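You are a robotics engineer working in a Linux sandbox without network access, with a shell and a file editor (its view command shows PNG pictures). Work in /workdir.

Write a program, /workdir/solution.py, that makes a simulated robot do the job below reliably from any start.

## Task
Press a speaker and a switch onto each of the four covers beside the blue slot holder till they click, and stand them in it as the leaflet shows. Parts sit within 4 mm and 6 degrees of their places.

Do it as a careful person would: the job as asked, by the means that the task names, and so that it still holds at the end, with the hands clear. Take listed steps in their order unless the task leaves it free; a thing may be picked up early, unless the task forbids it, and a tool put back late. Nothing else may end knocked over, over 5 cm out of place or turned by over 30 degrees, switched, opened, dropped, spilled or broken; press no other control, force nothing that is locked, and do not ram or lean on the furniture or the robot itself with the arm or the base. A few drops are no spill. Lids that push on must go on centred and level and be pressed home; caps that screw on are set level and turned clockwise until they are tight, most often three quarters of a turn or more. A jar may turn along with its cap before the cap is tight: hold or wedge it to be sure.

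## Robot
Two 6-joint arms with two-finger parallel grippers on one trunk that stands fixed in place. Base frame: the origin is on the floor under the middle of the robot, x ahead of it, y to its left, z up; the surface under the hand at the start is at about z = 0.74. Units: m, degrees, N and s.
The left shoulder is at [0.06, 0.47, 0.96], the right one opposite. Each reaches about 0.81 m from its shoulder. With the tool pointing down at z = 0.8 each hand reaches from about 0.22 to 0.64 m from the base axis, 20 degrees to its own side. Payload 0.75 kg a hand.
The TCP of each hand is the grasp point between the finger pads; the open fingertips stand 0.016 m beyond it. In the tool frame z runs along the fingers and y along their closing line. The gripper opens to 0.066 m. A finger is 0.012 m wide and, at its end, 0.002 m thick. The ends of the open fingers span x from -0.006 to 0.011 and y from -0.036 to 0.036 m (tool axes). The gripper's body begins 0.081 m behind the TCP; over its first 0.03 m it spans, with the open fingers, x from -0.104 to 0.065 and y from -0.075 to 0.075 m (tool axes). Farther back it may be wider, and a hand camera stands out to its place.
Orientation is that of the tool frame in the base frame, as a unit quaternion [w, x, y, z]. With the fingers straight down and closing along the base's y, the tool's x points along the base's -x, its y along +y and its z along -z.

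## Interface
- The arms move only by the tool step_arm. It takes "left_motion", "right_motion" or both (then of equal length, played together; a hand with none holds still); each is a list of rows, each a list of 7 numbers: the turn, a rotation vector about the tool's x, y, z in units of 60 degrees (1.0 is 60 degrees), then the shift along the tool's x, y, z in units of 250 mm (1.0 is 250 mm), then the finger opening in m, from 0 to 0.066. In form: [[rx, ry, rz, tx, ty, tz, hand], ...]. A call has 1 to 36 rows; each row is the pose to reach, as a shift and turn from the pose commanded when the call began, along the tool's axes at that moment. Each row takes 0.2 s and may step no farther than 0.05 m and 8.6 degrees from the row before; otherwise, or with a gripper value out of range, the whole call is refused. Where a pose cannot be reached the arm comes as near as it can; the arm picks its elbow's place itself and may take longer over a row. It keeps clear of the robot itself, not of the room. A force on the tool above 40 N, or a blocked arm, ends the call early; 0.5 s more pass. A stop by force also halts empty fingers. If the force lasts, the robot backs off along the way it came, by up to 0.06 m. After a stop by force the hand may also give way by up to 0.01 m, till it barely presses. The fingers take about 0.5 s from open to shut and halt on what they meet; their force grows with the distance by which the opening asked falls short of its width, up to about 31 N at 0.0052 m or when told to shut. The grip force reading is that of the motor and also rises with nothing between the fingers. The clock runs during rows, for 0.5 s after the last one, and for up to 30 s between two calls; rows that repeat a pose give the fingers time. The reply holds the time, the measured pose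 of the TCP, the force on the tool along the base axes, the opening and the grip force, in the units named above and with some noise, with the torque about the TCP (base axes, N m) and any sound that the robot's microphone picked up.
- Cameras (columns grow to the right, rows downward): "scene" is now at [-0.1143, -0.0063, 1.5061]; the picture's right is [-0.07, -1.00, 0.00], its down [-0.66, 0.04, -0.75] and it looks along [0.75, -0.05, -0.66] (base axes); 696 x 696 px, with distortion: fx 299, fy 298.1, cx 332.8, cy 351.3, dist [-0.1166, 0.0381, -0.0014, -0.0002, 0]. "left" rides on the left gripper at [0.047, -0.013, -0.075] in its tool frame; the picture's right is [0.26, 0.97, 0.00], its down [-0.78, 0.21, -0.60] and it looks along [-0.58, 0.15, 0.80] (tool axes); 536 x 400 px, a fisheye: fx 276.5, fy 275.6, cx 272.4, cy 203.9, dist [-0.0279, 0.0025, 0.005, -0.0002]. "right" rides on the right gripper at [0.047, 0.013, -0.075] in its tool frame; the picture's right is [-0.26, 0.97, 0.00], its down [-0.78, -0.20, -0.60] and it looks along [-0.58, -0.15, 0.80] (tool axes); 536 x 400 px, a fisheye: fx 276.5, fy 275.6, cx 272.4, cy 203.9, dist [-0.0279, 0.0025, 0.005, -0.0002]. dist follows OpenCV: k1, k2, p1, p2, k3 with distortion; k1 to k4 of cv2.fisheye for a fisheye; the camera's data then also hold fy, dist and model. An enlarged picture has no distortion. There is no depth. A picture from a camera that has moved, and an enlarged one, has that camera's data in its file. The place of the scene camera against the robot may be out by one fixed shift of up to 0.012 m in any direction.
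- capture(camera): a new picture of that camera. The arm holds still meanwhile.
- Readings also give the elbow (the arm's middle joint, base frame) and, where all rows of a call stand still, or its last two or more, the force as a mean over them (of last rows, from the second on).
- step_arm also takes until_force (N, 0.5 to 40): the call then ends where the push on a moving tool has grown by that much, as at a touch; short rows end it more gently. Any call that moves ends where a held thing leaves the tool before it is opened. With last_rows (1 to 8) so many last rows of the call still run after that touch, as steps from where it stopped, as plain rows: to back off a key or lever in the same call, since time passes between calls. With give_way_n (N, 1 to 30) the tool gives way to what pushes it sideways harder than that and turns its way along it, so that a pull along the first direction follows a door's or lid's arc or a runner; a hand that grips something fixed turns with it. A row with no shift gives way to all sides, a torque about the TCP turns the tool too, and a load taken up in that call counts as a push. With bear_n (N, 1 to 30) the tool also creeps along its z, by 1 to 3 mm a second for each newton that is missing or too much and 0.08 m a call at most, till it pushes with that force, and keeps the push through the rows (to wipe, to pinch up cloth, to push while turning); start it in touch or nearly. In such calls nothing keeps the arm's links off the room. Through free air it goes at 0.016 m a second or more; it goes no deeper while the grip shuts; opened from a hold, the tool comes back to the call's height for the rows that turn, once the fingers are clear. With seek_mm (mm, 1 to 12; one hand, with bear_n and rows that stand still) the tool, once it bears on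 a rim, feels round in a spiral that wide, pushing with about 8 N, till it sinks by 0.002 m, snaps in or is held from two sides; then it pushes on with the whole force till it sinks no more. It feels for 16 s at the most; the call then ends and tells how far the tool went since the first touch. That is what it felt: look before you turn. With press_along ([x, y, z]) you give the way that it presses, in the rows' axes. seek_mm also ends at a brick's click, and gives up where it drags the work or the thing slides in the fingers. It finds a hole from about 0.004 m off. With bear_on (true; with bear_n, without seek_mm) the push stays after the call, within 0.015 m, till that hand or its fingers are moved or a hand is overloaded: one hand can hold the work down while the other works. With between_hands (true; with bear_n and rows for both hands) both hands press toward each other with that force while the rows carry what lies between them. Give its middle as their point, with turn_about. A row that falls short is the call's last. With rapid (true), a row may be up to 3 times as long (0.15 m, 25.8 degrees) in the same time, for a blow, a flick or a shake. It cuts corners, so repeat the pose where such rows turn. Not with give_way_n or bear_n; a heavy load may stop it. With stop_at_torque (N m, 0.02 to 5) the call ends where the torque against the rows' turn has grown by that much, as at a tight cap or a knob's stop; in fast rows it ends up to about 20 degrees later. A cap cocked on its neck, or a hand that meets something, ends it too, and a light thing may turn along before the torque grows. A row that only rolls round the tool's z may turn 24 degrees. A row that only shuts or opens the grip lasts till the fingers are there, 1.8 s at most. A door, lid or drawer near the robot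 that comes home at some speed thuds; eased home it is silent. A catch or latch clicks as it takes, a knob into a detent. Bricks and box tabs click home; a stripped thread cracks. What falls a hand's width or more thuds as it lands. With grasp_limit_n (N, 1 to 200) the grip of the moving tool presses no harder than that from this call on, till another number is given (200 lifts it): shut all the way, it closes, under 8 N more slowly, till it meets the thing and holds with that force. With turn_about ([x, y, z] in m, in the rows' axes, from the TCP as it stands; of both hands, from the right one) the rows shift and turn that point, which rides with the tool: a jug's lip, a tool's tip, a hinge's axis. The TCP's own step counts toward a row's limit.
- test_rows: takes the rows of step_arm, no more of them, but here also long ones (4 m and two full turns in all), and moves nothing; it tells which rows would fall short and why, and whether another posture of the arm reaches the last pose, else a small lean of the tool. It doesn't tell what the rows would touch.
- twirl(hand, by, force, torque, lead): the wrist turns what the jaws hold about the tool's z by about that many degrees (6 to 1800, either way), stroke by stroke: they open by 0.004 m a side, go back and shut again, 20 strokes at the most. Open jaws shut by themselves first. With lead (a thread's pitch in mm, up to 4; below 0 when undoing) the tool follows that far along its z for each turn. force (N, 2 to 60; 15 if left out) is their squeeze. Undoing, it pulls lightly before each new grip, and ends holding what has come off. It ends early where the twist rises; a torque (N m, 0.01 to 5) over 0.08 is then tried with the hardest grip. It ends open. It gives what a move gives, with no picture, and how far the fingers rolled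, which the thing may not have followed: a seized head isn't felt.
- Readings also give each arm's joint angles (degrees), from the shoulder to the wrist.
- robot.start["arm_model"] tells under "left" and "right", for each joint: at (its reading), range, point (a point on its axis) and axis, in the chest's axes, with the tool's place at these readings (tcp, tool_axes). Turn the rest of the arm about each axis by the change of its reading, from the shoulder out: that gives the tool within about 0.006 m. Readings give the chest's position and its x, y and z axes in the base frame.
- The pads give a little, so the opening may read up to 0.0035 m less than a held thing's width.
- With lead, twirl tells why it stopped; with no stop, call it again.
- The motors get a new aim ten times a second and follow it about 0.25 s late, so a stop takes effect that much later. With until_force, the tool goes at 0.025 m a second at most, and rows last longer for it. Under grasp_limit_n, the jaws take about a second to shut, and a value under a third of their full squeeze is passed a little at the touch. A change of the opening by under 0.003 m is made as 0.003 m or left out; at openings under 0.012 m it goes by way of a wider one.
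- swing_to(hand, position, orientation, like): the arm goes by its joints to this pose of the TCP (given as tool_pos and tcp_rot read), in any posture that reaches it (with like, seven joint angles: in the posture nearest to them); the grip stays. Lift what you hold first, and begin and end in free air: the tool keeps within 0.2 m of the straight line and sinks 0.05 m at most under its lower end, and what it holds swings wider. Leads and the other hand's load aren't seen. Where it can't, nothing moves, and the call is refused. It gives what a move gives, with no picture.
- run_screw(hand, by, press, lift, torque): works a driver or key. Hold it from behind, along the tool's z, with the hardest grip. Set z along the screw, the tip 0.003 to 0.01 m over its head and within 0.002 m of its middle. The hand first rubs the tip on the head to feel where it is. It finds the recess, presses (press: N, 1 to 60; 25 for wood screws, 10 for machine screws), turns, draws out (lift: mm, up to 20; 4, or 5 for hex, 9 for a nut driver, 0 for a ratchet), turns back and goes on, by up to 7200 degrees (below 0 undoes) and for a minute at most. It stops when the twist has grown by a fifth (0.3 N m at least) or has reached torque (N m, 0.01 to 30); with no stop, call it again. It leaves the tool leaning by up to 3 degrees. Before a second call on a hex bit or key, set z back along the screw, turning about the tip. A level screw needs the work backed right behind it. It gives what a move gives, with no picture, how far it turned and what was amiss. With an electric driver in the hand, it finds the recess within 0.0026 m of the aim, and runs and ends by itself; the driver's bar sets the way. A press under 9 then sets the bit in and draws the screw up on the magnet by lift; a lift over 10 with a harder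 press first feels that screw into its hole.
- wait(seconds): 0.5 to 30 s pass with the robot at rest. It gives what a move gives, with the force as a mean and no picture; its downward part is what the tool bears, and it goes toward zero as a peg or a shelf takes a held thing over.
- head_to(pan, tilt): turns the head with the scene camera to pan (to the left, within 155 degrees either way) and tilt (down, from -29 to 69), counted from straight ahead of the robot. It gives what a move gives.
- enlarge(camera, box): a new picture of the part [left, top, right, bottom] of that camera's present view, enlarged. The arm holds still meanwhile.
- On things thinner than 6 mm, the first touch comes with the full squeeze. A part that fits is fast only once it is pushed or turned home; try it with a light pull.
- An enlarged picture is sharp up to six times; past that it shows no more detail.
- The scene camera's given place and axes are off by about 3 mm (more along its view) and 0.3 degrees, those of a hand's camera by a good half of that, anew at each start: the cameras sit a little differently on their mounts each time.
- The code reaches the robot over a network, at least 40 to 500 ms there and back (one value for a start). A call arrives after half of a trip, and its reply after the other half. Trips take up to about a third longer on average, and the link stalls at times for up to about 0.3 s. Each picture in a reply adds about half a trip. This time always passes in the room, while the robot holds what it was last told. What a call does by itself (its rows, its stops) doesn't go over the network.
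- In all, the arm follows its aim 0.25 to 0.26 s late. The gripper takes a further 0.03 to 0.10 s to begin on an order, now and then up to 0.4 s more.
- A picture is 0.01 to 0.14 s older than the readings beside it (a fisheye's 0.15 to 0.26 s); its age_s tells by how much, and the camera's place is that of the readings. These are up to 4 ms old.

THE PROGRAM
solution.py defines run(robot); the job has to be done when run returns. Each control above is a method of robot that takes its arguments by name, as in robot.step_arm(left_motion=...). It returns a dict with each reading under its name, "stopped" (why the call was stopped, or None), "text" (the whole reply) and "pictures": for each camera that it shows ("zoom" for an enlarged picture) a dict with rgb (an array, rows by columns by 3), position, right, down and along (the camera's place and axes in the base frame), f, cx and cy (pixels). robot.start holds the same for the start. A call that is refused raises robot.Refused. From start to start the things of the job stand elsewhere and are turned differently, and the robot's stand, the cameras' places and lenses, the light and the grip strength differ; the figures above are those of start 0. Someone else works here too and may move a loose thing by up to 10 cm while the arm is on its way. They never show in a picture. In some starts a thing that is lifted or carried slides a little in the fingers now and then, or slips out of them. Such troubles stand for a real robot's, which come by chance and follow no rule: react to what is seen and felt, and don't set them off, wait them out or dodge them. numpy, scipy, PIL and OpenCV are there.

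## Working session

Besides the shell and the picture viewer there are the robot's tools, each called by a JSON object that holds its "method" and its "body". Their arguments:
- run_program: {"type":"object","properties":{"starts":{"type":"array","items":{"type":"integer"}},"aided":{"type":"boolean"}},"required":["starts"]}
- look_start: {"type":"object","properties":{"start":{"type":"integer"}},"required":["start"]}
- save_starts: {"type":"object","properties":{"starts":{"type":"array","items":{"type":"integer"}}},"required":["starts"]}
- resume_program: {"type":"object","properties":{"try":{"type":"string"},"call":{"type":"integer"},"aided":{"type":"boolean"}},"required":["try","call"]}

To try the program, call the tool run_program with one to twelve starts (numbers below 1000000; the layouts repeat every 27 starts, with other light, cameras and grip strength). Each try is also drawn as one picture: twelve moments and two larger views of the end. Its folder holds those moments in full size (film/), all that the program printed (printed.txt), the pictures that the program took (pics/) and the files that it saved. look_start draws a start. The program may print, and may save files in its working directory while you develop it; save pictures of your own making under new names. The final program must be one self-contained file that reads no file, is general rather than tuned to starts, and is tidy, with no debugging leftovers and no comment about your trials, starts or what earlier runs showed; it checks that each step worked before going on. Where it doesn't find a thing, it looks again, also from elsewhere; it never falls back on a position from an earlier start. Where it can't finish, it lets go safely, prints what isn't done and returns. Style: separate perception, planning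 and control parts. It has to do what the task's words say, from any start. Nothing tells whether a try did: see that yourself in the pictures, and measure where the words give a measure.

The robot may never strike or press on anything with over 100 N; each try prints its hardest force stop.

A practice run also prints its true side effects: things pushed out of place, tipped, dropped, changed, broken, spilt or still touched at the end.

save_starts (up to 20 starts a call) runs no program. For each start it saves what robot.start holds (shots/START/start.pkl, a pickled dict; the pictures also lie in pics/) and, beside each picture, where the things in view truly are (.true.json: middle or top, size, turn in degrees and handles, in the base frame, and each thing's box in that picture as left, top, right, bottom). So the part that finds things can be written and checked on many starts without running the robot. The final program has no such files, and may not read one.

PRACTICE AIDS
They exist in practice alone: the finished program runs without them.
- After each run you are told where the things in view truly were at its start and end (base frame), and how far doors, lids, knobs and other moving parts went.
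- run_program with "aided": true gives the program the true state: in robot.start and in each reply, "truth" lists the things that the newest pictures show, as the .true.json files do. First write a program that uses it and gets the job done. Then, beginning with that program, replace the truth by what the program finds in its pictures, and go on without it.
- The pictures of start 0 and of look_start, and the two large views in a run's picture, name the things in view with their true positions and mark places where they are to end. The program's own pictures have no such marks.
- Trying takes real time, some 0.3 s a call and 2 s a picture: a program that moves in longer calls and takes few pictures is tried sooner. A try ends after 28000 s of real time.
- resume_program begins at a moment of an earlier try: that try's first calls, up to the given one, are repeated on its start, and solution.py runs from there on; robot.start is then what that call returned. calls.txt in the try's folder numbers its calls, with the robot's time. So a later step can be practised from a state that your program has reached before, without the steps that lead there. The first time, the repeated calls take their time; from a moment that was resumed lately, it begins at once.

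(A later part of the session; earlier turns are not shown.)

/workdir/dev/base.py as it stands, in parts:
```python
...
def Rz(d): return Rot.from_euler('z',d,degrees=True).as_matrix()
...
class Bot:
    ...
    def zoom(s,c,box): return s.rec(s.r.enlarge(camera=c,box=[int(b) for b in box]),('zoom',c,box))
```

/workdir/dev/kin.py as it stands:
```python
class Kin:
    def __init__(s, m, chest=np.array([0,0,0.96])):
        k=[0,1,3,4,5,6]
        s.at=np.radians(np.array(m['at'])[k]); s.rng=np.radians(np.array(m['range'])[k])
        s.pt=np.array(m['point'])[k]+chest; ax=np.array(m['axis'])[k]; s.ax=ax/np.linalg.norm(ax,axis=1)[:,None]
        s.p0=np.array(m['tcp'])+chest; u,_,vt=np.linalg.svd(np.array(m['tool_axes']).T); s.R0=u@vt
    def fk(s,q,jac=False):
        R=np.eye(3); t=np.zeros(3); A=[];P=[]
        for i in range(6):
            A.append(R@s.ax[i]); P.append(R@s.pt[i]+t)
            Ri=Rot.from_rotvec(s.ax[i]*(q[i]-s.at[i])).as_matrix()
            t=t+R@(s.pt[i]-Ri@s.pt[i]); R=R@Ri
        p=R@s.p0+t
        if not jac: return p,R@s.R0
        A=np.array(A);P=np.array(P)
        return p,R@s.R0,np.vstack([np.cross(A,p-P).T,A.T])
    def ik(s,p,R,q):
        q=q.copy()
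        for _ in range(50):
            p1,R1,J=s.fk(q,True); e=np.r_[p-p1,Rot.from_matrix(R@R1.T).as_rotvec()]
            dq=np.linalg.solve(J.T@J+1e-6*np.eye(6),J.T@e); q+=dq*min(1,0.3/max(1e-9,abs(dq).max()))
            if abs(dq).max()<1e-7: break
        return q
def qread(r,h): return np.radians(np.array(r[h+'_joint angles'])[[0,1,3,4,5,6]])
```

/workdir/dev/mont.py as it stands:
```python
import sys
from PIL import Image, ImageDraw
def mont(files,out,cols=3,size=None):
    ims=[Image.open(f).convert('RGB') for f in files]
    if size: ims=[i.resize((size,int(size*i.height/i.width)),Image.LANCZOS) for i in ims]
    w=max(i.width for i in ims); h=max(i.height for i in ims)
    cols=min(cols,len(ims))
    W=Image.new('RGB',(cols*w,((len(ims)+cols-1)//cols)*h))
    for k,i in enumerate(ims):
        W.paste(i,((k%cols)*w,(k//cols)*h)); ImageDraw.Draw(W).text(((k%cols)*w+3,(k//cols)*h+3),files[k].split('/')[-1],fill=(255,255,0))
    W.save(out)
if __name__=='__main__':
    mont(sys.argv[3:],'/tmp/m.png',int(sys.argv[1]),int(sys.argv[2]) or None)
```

View /tmp/m1.png

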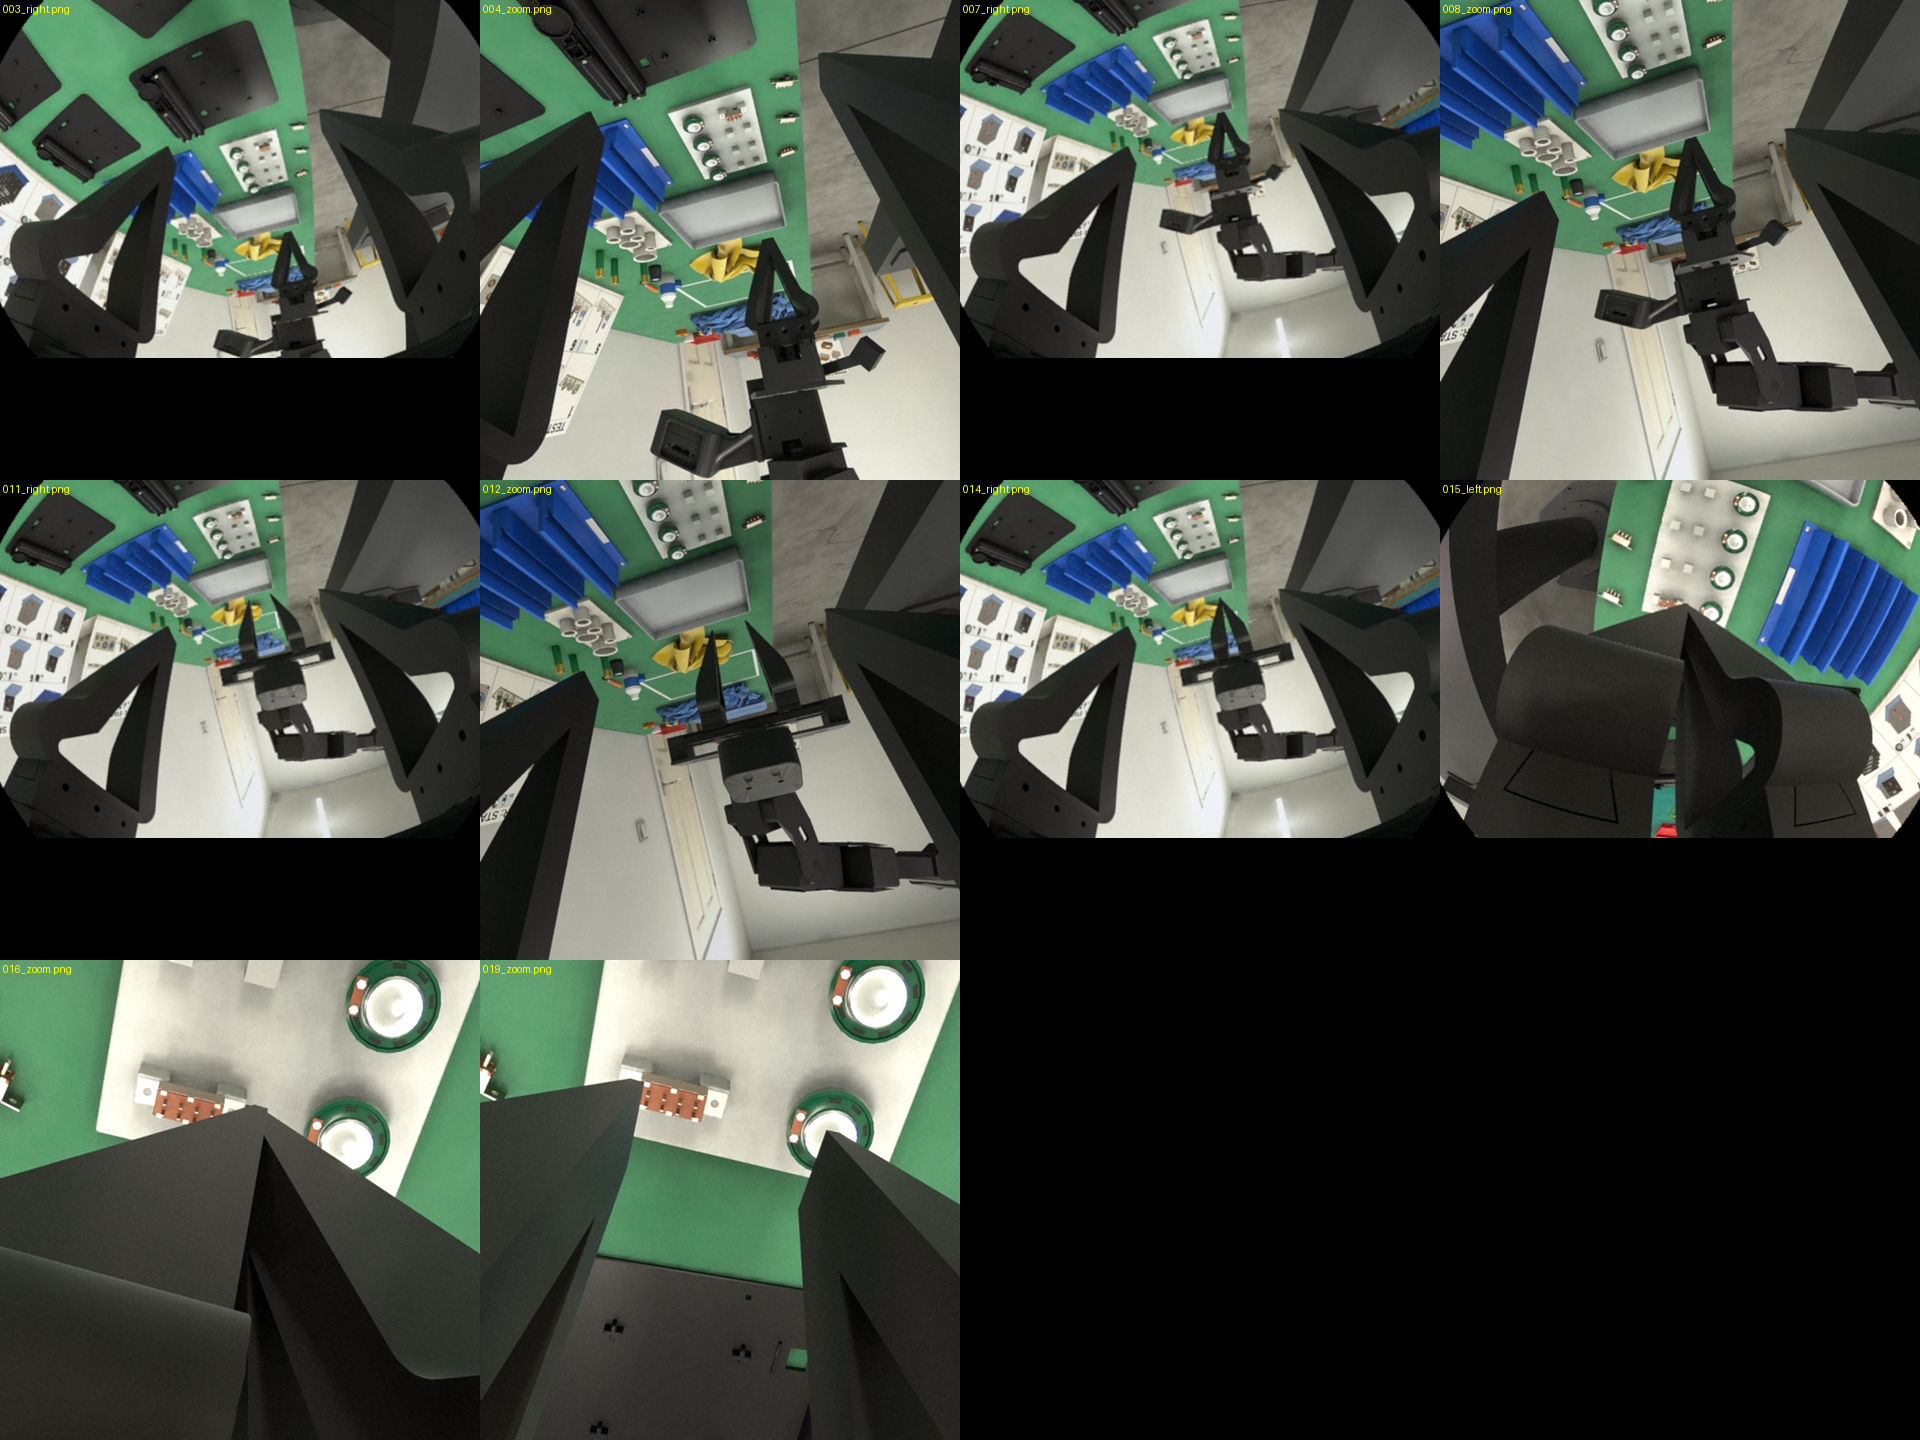

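View /tmp/m.png

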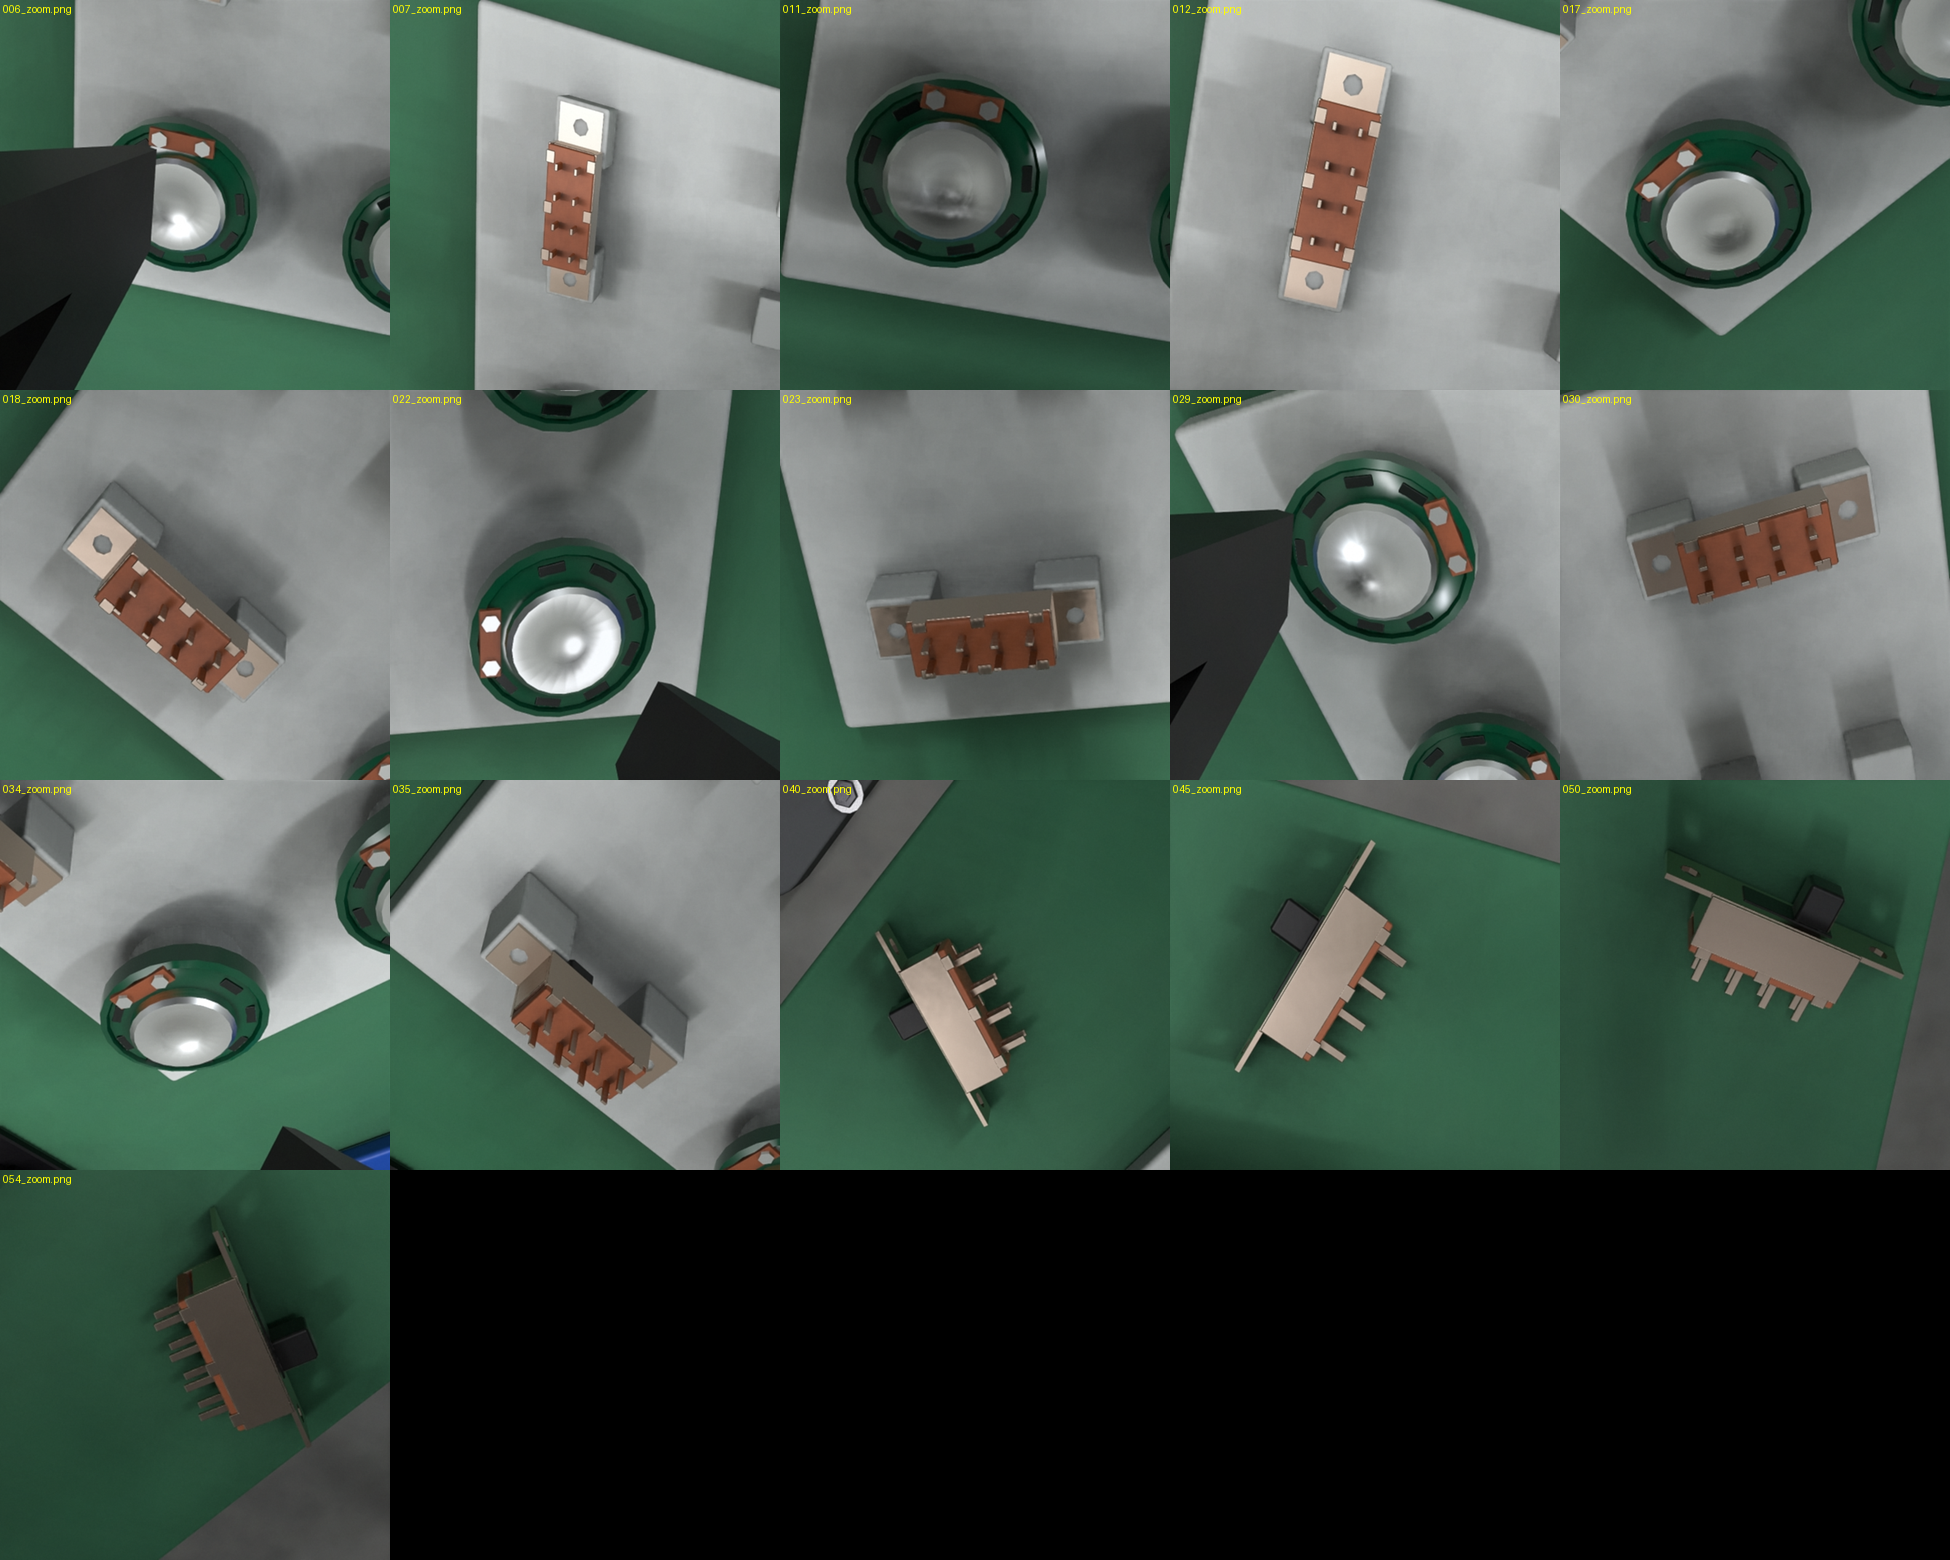

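```bash
cd /workdir; cat > /tmp/t.py <<'EOF'
import glob,cv2,numpy as np
fs=sorted(glob.glob('runs/006_start0/pics/*zoom.png'))
ims=[cv2.resize((255*np.clip(cv2.imread(f)/140.,0,1)**0.7).astype(np.uint8),(400,400),interpolation=cv2.INTER_AREA) for f in fs]
ims=ims[0::2][1:]+ims[1::2][1:6]
cv2.imwrite('/tmp/m1.png',np.vstack([np.hstack(ims[i:i+4]) for i in range(0,12,4)]))
EOF
python3 /tmp/t.py; python3 dev/mont.py 4 400 $(ls runs/006_start54/pics/*zoom.png | sed -n '3,10p')
```

```text
(no output)
```

View /tmp/m1.png

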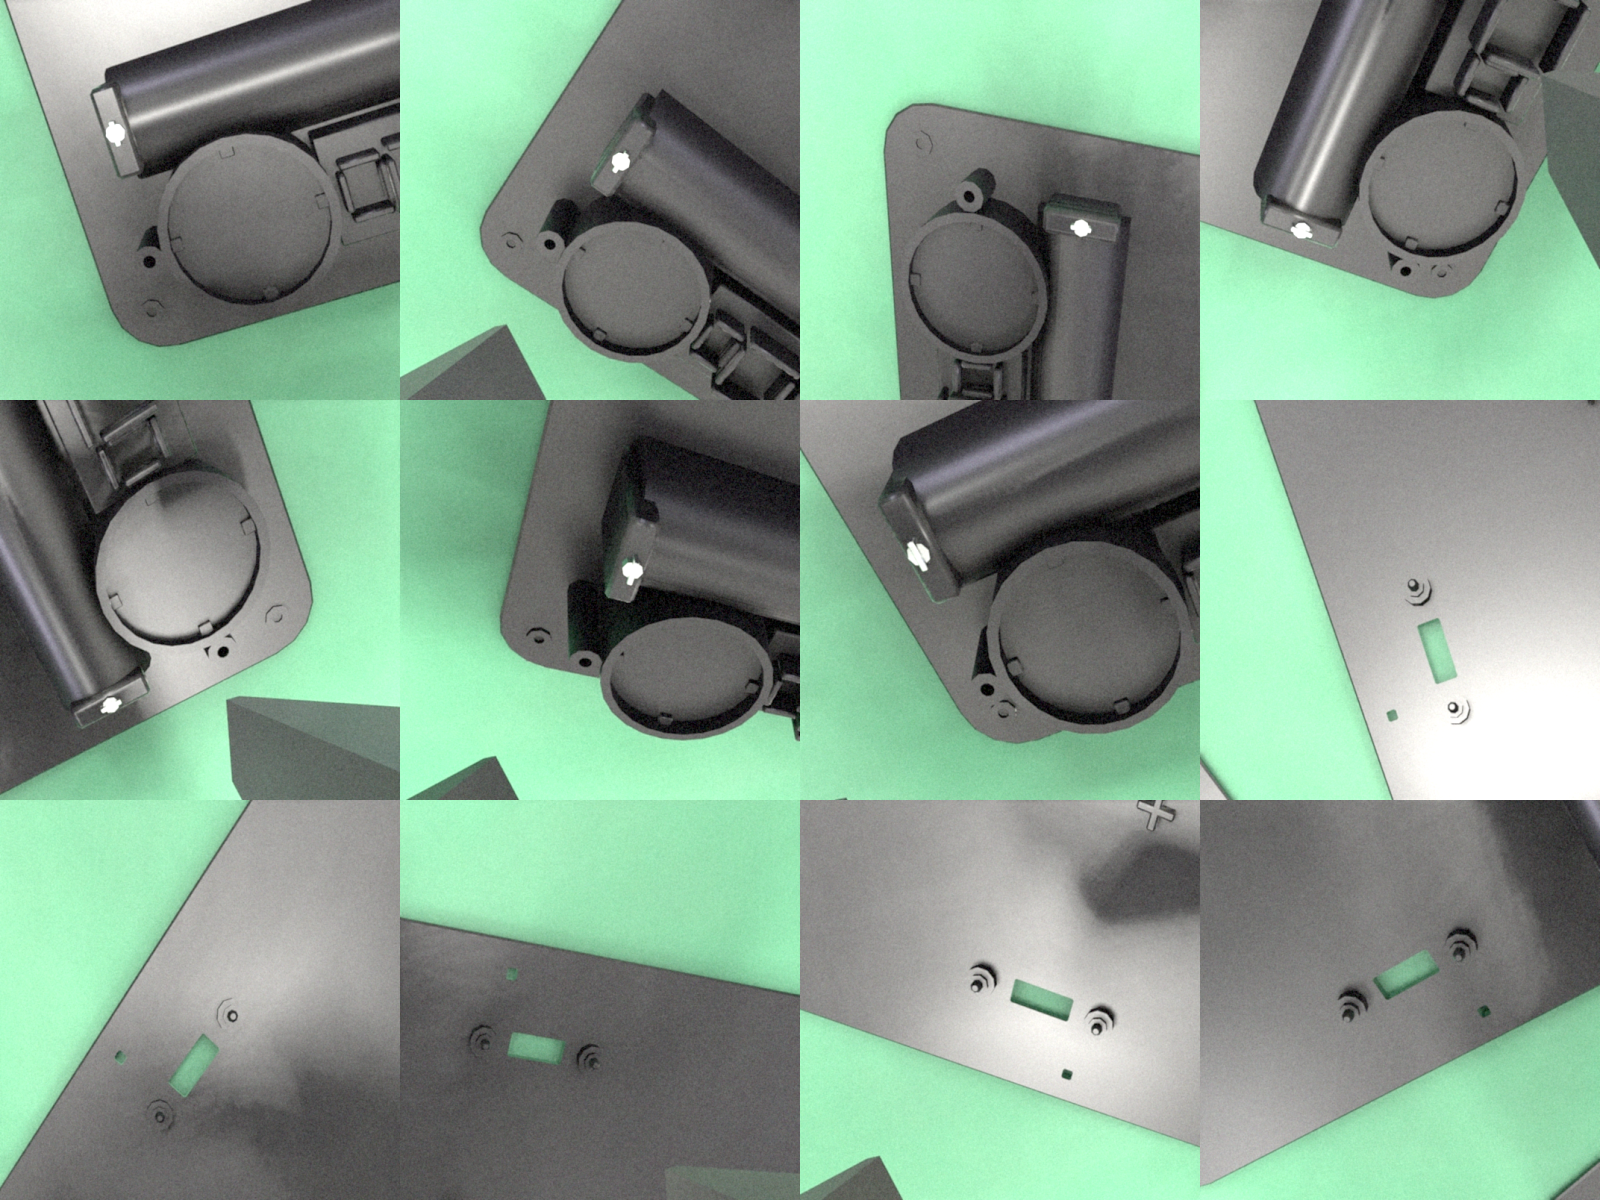

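View /tmp/m.png

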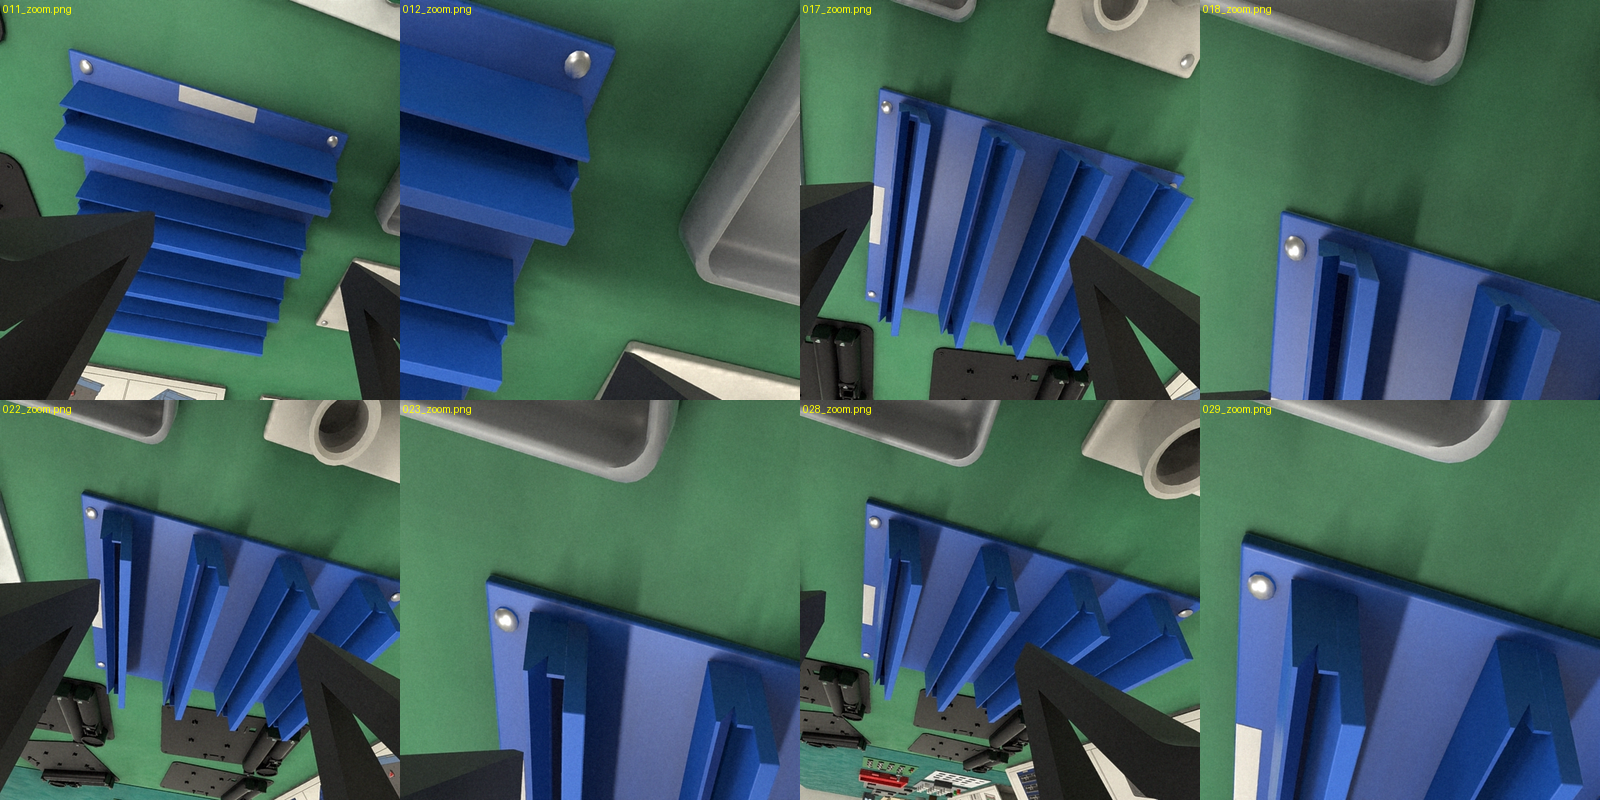

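```bash
cd /workdir; cat > dev/vis.py <<'EOF'
import cv2, json, glob
import numpy as np
from scipy.spatial.transform import Rotation as Rot
from scipy.ndimage import map_coordinates, gaussian_filter1d
def T_of(R=np.eye(3),p=(0,0,0)):
    T=np.eye(4); T[:3,:3]=R; T[:3,3]=p; return T
def inv(T): return T_of(T[:3,:3].T,-T[:3,:3].T@T[:3,3])
def app(T,P): return np.asarray(P)@T[:3,:3].T+T[:3,3]
def expT(x): return T_of(Rot.from_rotvec(x[3:]).as_matrix(),x[:3])
def logT(T): return np.r_[T[:3,3],Rot.from_matrix(T[:3,:3]).as_rotvec()]
def show(T): x=logT(T); return np.round(np.r_[x[:3]*1e3,np.degrees(x[3:])],2)
class View:
    def __init__(s,d):
        s.rgb=np.asarray(d['rgb']); s.f=np.array([d['f'],d.get('fy',d['f'])]); s.c=np.array([d['cx'],d['cy']])
        s.model=d.get('model'); s.dist=np.array(d.get('dist',[0]*5),float)
        u,_,vt=np.linalg.svd(np.array([d['right'],d['down'],d['along']]).T); s.T=T_of(u@vt,d['position'])
    def proj(s,X):
        X=np.asarray(X,float)
        if s.model=='fisheye':
            r=np.hypot(X[...,0],X[...,1])+1e-12; t=np.arctan2(r,X[...,2]); k=s.dist
            xy=X[...,:2]*(t*(1+t*t*(k[0]+t*t*(k[1]+t*t*(k[2]+t*t*k[3]))))/r)[...,None]
        else:
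            xy=X[...,:2]/np.maximum(X[...,2:],1e-4)
            if s.model=='radial':
                k1,k2,p1,p2,k3=s.dist; x,y=xy[...,0],xy[...,1]; r2=x*x+y*y; g=1+r2*(k1+r2*(k2+r2*k3))
                xy=np.stack([x*g+2*p1*x*y+p2*(r2+2*x*x),y*g+p1*(r2+2*y*y)+2*p2*x*y],-1)
        return xy*s.f+s.c
    def rays(s,uv):
        xy=(np.asarray(uv,float)-s.c)/s.f
        if s.model=='fisheye':
            td=np.linalg.norm(xy,axis=-1)+1e-12; t=td.copy(); k=s.dist
            for _ in range(8): t=td/(1+t*t*(k[0]+t*t*(k[1]+t*t*(k[2]+t*t*k[3]))))
            return np.concatenate([xy*(np.sin(t)/td)[...,None],np.cos(t)[...,None]],-1)
        X=np.concatenate([xy,np.ones_like(xy[...,:1])],-1)
        if s.model=='radial':
            for _ in range(15): X[...,:2]+=(np.asarray(uv)-s.proj(X))/s.f
        return X/np.linalg.norm(X,axis=-1,keepdims=True)
def load(f):
    d=json.load(open(f[:-4]+'.json')); d['rgb']=cv2.imread(f)[:,:,::-1].copy(); return View(d)
def sample(img,uv): return map_coordinates(img,[uv[...,1],uv[...,0]],order=1,mode='nearest')
def find_edges(v,img,X,Tn,reach,minstep,sig=1.0,pol=1):
    """X cam pts, Tn cam tangents; normal = right of the tangent in the picture"""
    u=v.proj(X); t=v.proj(X+Tn*1e-4)-u; t/=np.linalg.norm(t,axis=1,keepdims=True)+1e-12
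    n=np.stack([-t[:,1],t[:,0]],1)
    o=np.arange(-reach-3,reach+3.01,0.5)
    pr=sum(sample(img,u[:,None]+o[None,:,None]*n[:,None]+a*t[:,None]) for a in(-1.5,-.5,.5,1.5))/4
    g=gaussian_filter1d(pr,sig*2,axis=1,order=1,mode='nearest')*2
    g=abs(g) if pol==0 else g*pol
    gi=g[:,6:-6]*(1-0.3*(o[6:-6]/reach)**2); i=gi.argmax(1)+6; k=np.arange(len(u))
    a,b,c=g[k,i-1],g[k,i],g[k,i+1]
    off=o[i]+0.25*np.clip((a-c)/np.minimum(a-2*b+c,-1e-9),-1,1)
    h,w=img.shape; e=u+off[:,None]*n
    ok=(b>minstep)&(b>=a)&(b>=c)&(e[:,0]>3)&(e[:,0]<w-4)&(e[:,1]>3)&(e[:,1]<h-4)&(X[:,2]>0.005)
    return e,n,ok,b
def draw(v,pts,scale=1,col=(255,0,0),im=None,gain=1):
    if im is None: im=cv2.resize((255*np.clip(v.rgb/255.*gain,0,1)**(0.7 if gain>1 else 1)).astype(np.uint8),None,fx=scale,fy=scale,interpolation=cv2.INTER_CUBIC)
    for p in pts:
        if np.all(abs(p)<3000): cv2.circle(im,tuple(int(x) for x in ((p+.5)*scale-.5)*16),12,col,-1,cv2.LINE_AA,4)
    return im
def save(ims,cols=3,f='/tmp/m.png',size=None):
    if size: ims=[cv2.resize(i,(size,i.shape[0]*size//i.shape[1]),interpolation=cv2.INTER_AREA) for i in ims]
    h=max(i.shape[0] for i in ims); w=max(i.shape[1] for i in ims); cols=min(cols,len(ims))
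    W=np.zeros((h*((len(ims)+cols-1)//cols),w*cols,3),np.uint8)
    for k,i in enumerate(ims): W[k//cols*h:k//cols*h+i.shape[0],k%cols*w:k%cols*w+i.shape[1]]=i
    cv2.imwrite(f,W[:,:,::-1])
def rrect(W,L,r,step=0.002,c=(0,0)):
    P=[];N=[]
    for k,(sx,sy) in enumerate([(1,1),(-1,1),(-1,-1),(1,-1)]):
        C=np.array([sx*(W/2-r),sy*(L/2-r)])
        if r>0:
          for a in np.radians(90*k+np.array([18,45,72])): n=np.array([np.cos(a),np.sin(a)]); P.append(C+r*n); N.append(n)
        a=np.radians(90*k+90); n=np.array([np.cos(a),np.sin(a)]); t=np.array([-n[1],n[0]]); l=(W if k%2==0 else L)-2*r
        m=max(2,int(round(round(l/0.005)*0.005/step)))
        for s in (np.arange(m)+.5)/m*l: P.append(C+r*n+t*s); N.append(n)
    return np.array(P)+c,np.array(N)
def prism(P,N,z0,z1,eye):
    facing=((eye[:2]-P)*N).sum(1)>0
    z=np.where(facing,z0,z1)
    return np.c_[P,z],np.c_[-N[:,1],N[:,0],0*z]
EOF
cat > /tmp/t.py <<'EOF'
exec(open('dev/base.py').read()); exec(open('dev/kin.py').read()); exec(open('dev/vis.py').read())
from scipy.optimize import least_squares
np.set_printoptions(precision=2,suppress=True,linewidth=220)
fs=[f for f in sorted(glob.glob('runs/006_start0/pics/*right.png')) if '000_' not in f]
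Tw=T_of(Rz(-87),[0.399,-0.056,0.7403])
ims=[];out=[]
for f in fs:
    v=load(f); img=v.rgb[...,1].astype(float)-v.rgb[...,0]
    T=inv(v.T)@Tw
    for reach in (25,25,15,10,6,3,2,2):
        P,Tn=prism(*rrect(.125,.15,.008),0,.0015,inv(T)[:3,3])
        e,n,ok,b=find_edges(v,img,app(T,P),Tn@T[:3,:3].T,reach,4)
        res=lambda x:((v.proj(app(T@expT(x),P[ok]))-e[ok])*n[ok]).sum(1)
        r=least_squares(lambda x:np.r_[res(x),x[3:]*reach*3],np.zeros(6),loss='cauchy',f_scale=reach/6,x_scale=[1e-3]*3+[1e-2]*3); T=T@expT(r.x)
    rr=res(np.zeros(6))
    true=Tw@inv(T)
    tool=T_of(np.array([[-.2565,.9666,0],[-.7755,-.2058,-.5969],[-.5769,-.1531,.8023]]).T,[.0472,.0126,-.0753])
    A=v.T@inv(tool); B=true@inv(tool)
    print(f[-13:],ok.sum(),'mad %.2f'%np.median(abs(rr)),'tool frame',show(inv(A)@B),'world dp',(B[:3,3]-A[:3,3])*1e3,Rot.from_matrix(B[:3,:3]@A[:3,:3].T).as_rotvec(degrees=True))
    im=draw(v,v.proj(app(T,P)),1); ims.append(draw(v,e[ok],1,(255,255,0),im)); out.append((f,T))
save(ims,3)
pickle.dump(out,open('/tmp/covT.pkl','wb'))
EOF
python3 /tmp/t.py
```

```text
005_right.png 153 mad 0.09 tool frame [-0.21 -2.28 -3.07 -1.34  3.14  2.22] world dp [ 0.22 -2.28  3.07] [ 1.33  3.14 -2.22]
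010_right.png 152 mad 0.08 tool frame [ 0.67 -1.43 -6.36 -2.1   3.49  0.86] world dp [ 1.6 -1.4  6.2] [ 1.66  3.48 -1.56]
016_right.png 165 mad 0.09 tool frame [ 3.39 -1.25 -3.16 -3.72  0.74  2.49] world dp [-0.6  -3.56  3.16] [ 1.21  3.59 -2.49]
021_right.png 180 mad 0.08 tool frame [ 4.68  0.86 -1.61 -2.79 -3.22  2.43] world dp [ 1.61 -4.47  1.62] [ 1.37  4.01 -2.46]
028_right.png 150 mad 0.09 tool frame [-2.66  0.22 -3.14  1.61  2.83  2.44] world dp [ 1.88 -1.9   3.13] [ 1.13  3.06 -2.44]
033_right.png 163 mad 0.09 tool frame [-3.22  2.76 -2.93  3.04  0.77  2.56] world dp [ 2.14 -3.67  2.92] [ 1.3   2.87 -2.55]
039_right.png 118 mad 0.08 tool frame [ 0.98 -6.65 -0.17 -1.27  1.35  4.2 ] world dp [ 4.06 -5.36 -0.26] [ 1.1   3.03 -3.26]
044_right.png 82 mad 0.12 tool frame [-3.25 -4.44  3.78 -0.09  3.27  3.17] world dp [ 3.84 -4.46 -3.16] [ 0.66  3.27 -3.1 ]
```

View /tmp/m.png

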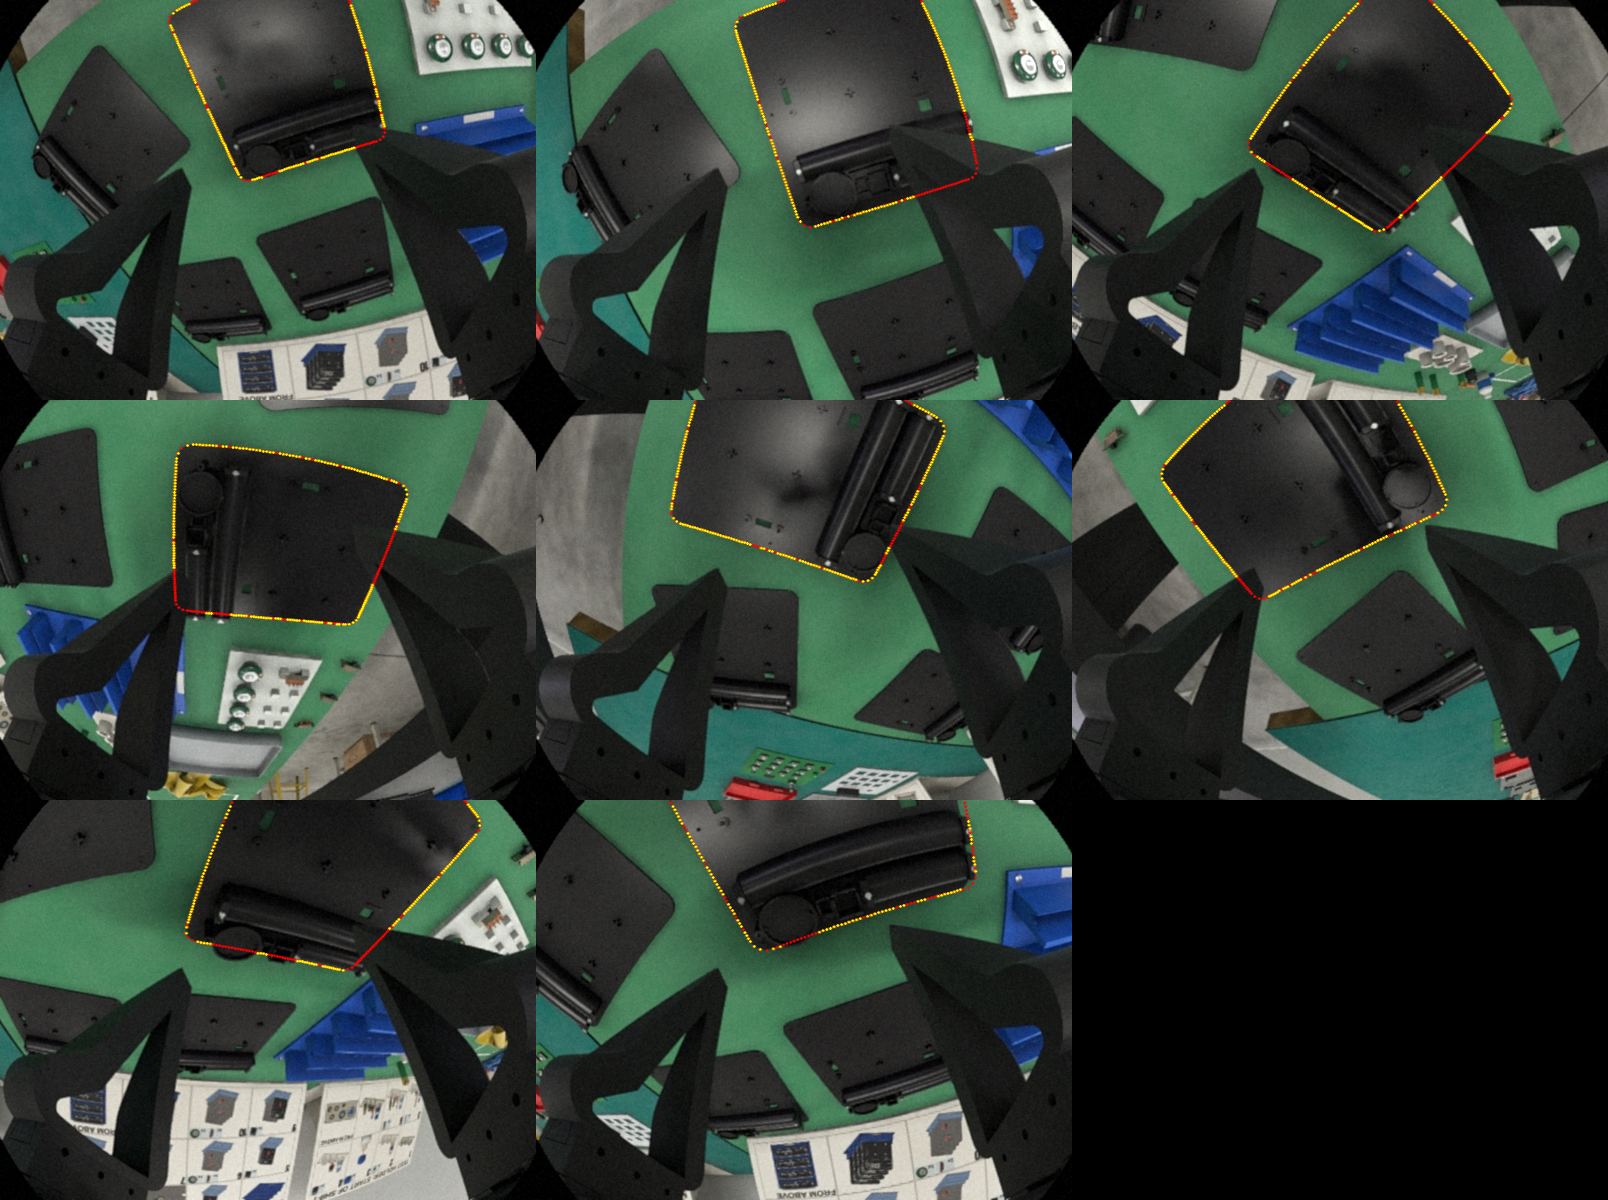

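```bash
cd /workdir; cat > dev/geo.py <<'EOF'
exec(open('dev/base.py').read()); exec(open('dev/kin.py').read()); exec(open('dev/vis.py').read())
from scipy.optimize import least_squares
np.set_printoptions(precision=2,suppress=True,linewidth=220)
def rectify(v,T,o,ex,ey,w,h,res,gain=1,grid=5):
    xs=np.arange(-w/2,w/2,res); ys=np.arange(h/2,-h/2,-res)
    P=np.array(o)+xs[None,:,None]*np.array(ex)+ys[:,None,None]*np.array(ey)
    u=v.proj(app(T,P*1e-3)).astype(np.float32)
    im=cv2.remap(v.rgb,u[...,0],u[...,1],cv2.INTER_CUBIC)
    if gain!=1: im=(255*np.clip(im/255.*gain,0,1)**0.7).astype(np.uint8)
    ov=im.copy(); ox=np.dot(o,ex); oy=np.dot(o,ey)
    for x in np.arange(np.ceil((ox-w/2)/grid)*grid,ox+w/2,grid):
        c=int(round((x-ox+w/2)/res)); cv2.line(ov,(c,0),(c,9999),(255,255,0),1); cv2.putText(im,'%g'%x,(c+2,10),0,0.35,(255,0,0))
    for y in np.arange(np.ceil((oy-h/2)/grid)*grid,oy+h/2,grid):
        c=int(round((oy+h/2-y)/res)); cv2.line(ov,(0,c),(9999,c),(255,255,0),1); cv2.putText(im,'%g'%y,(2,c-2),0,0.35,(255,0,0))
    return cv2.addWeighted(im,.8,ov,.2,0)
def circle(c,r,n=48,cw=False):
    a=np.arange(n)*2*np.pi/n
    return np.array(c)+r*np.c_[np.cos(a),np.sin(a),0*a],np.c_[-np.sin(a),np.cos(a),0*a]*(-1 if cw else 1)
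EOF
cat > /tmp/t.py <<'EOF'
exec(open('dev/geo.py').read())
D=pickle.load(open('/tmp/covT.pkl','rb'))
def nxt(f,k): return f[:-13]+'%03d_zoom.png'%(int(f[-13:-10])+k)
ims=[]
for i in (1,3,4):
    f,T=D[i]; v=load(f); ims.append(rectify(v,T,[0,0,1.5],[1,0,0],[0,1,0],140,160,.25,2,10))
save(ims,3,'/tmp/m1.png')
ims=[]
for i in (1,2,3,6):
    f,T=D[i]; v=load(nxt(f,1)); ims.append(rectify(v,T,[45,55,17],[1,0,0],[0,1,0],44,44,.1,2))
for i in (1,2,5,6):
    f,T=D[i]; v=load(nxt(f,2)); ims.append(rectify(v,T,[50,-3,1.5],[1,0,0],[0,1,0],44,44,.1,2))
save(ims,4)
EOF
python3 /tmp/t.py
```

```text
(no output)
```

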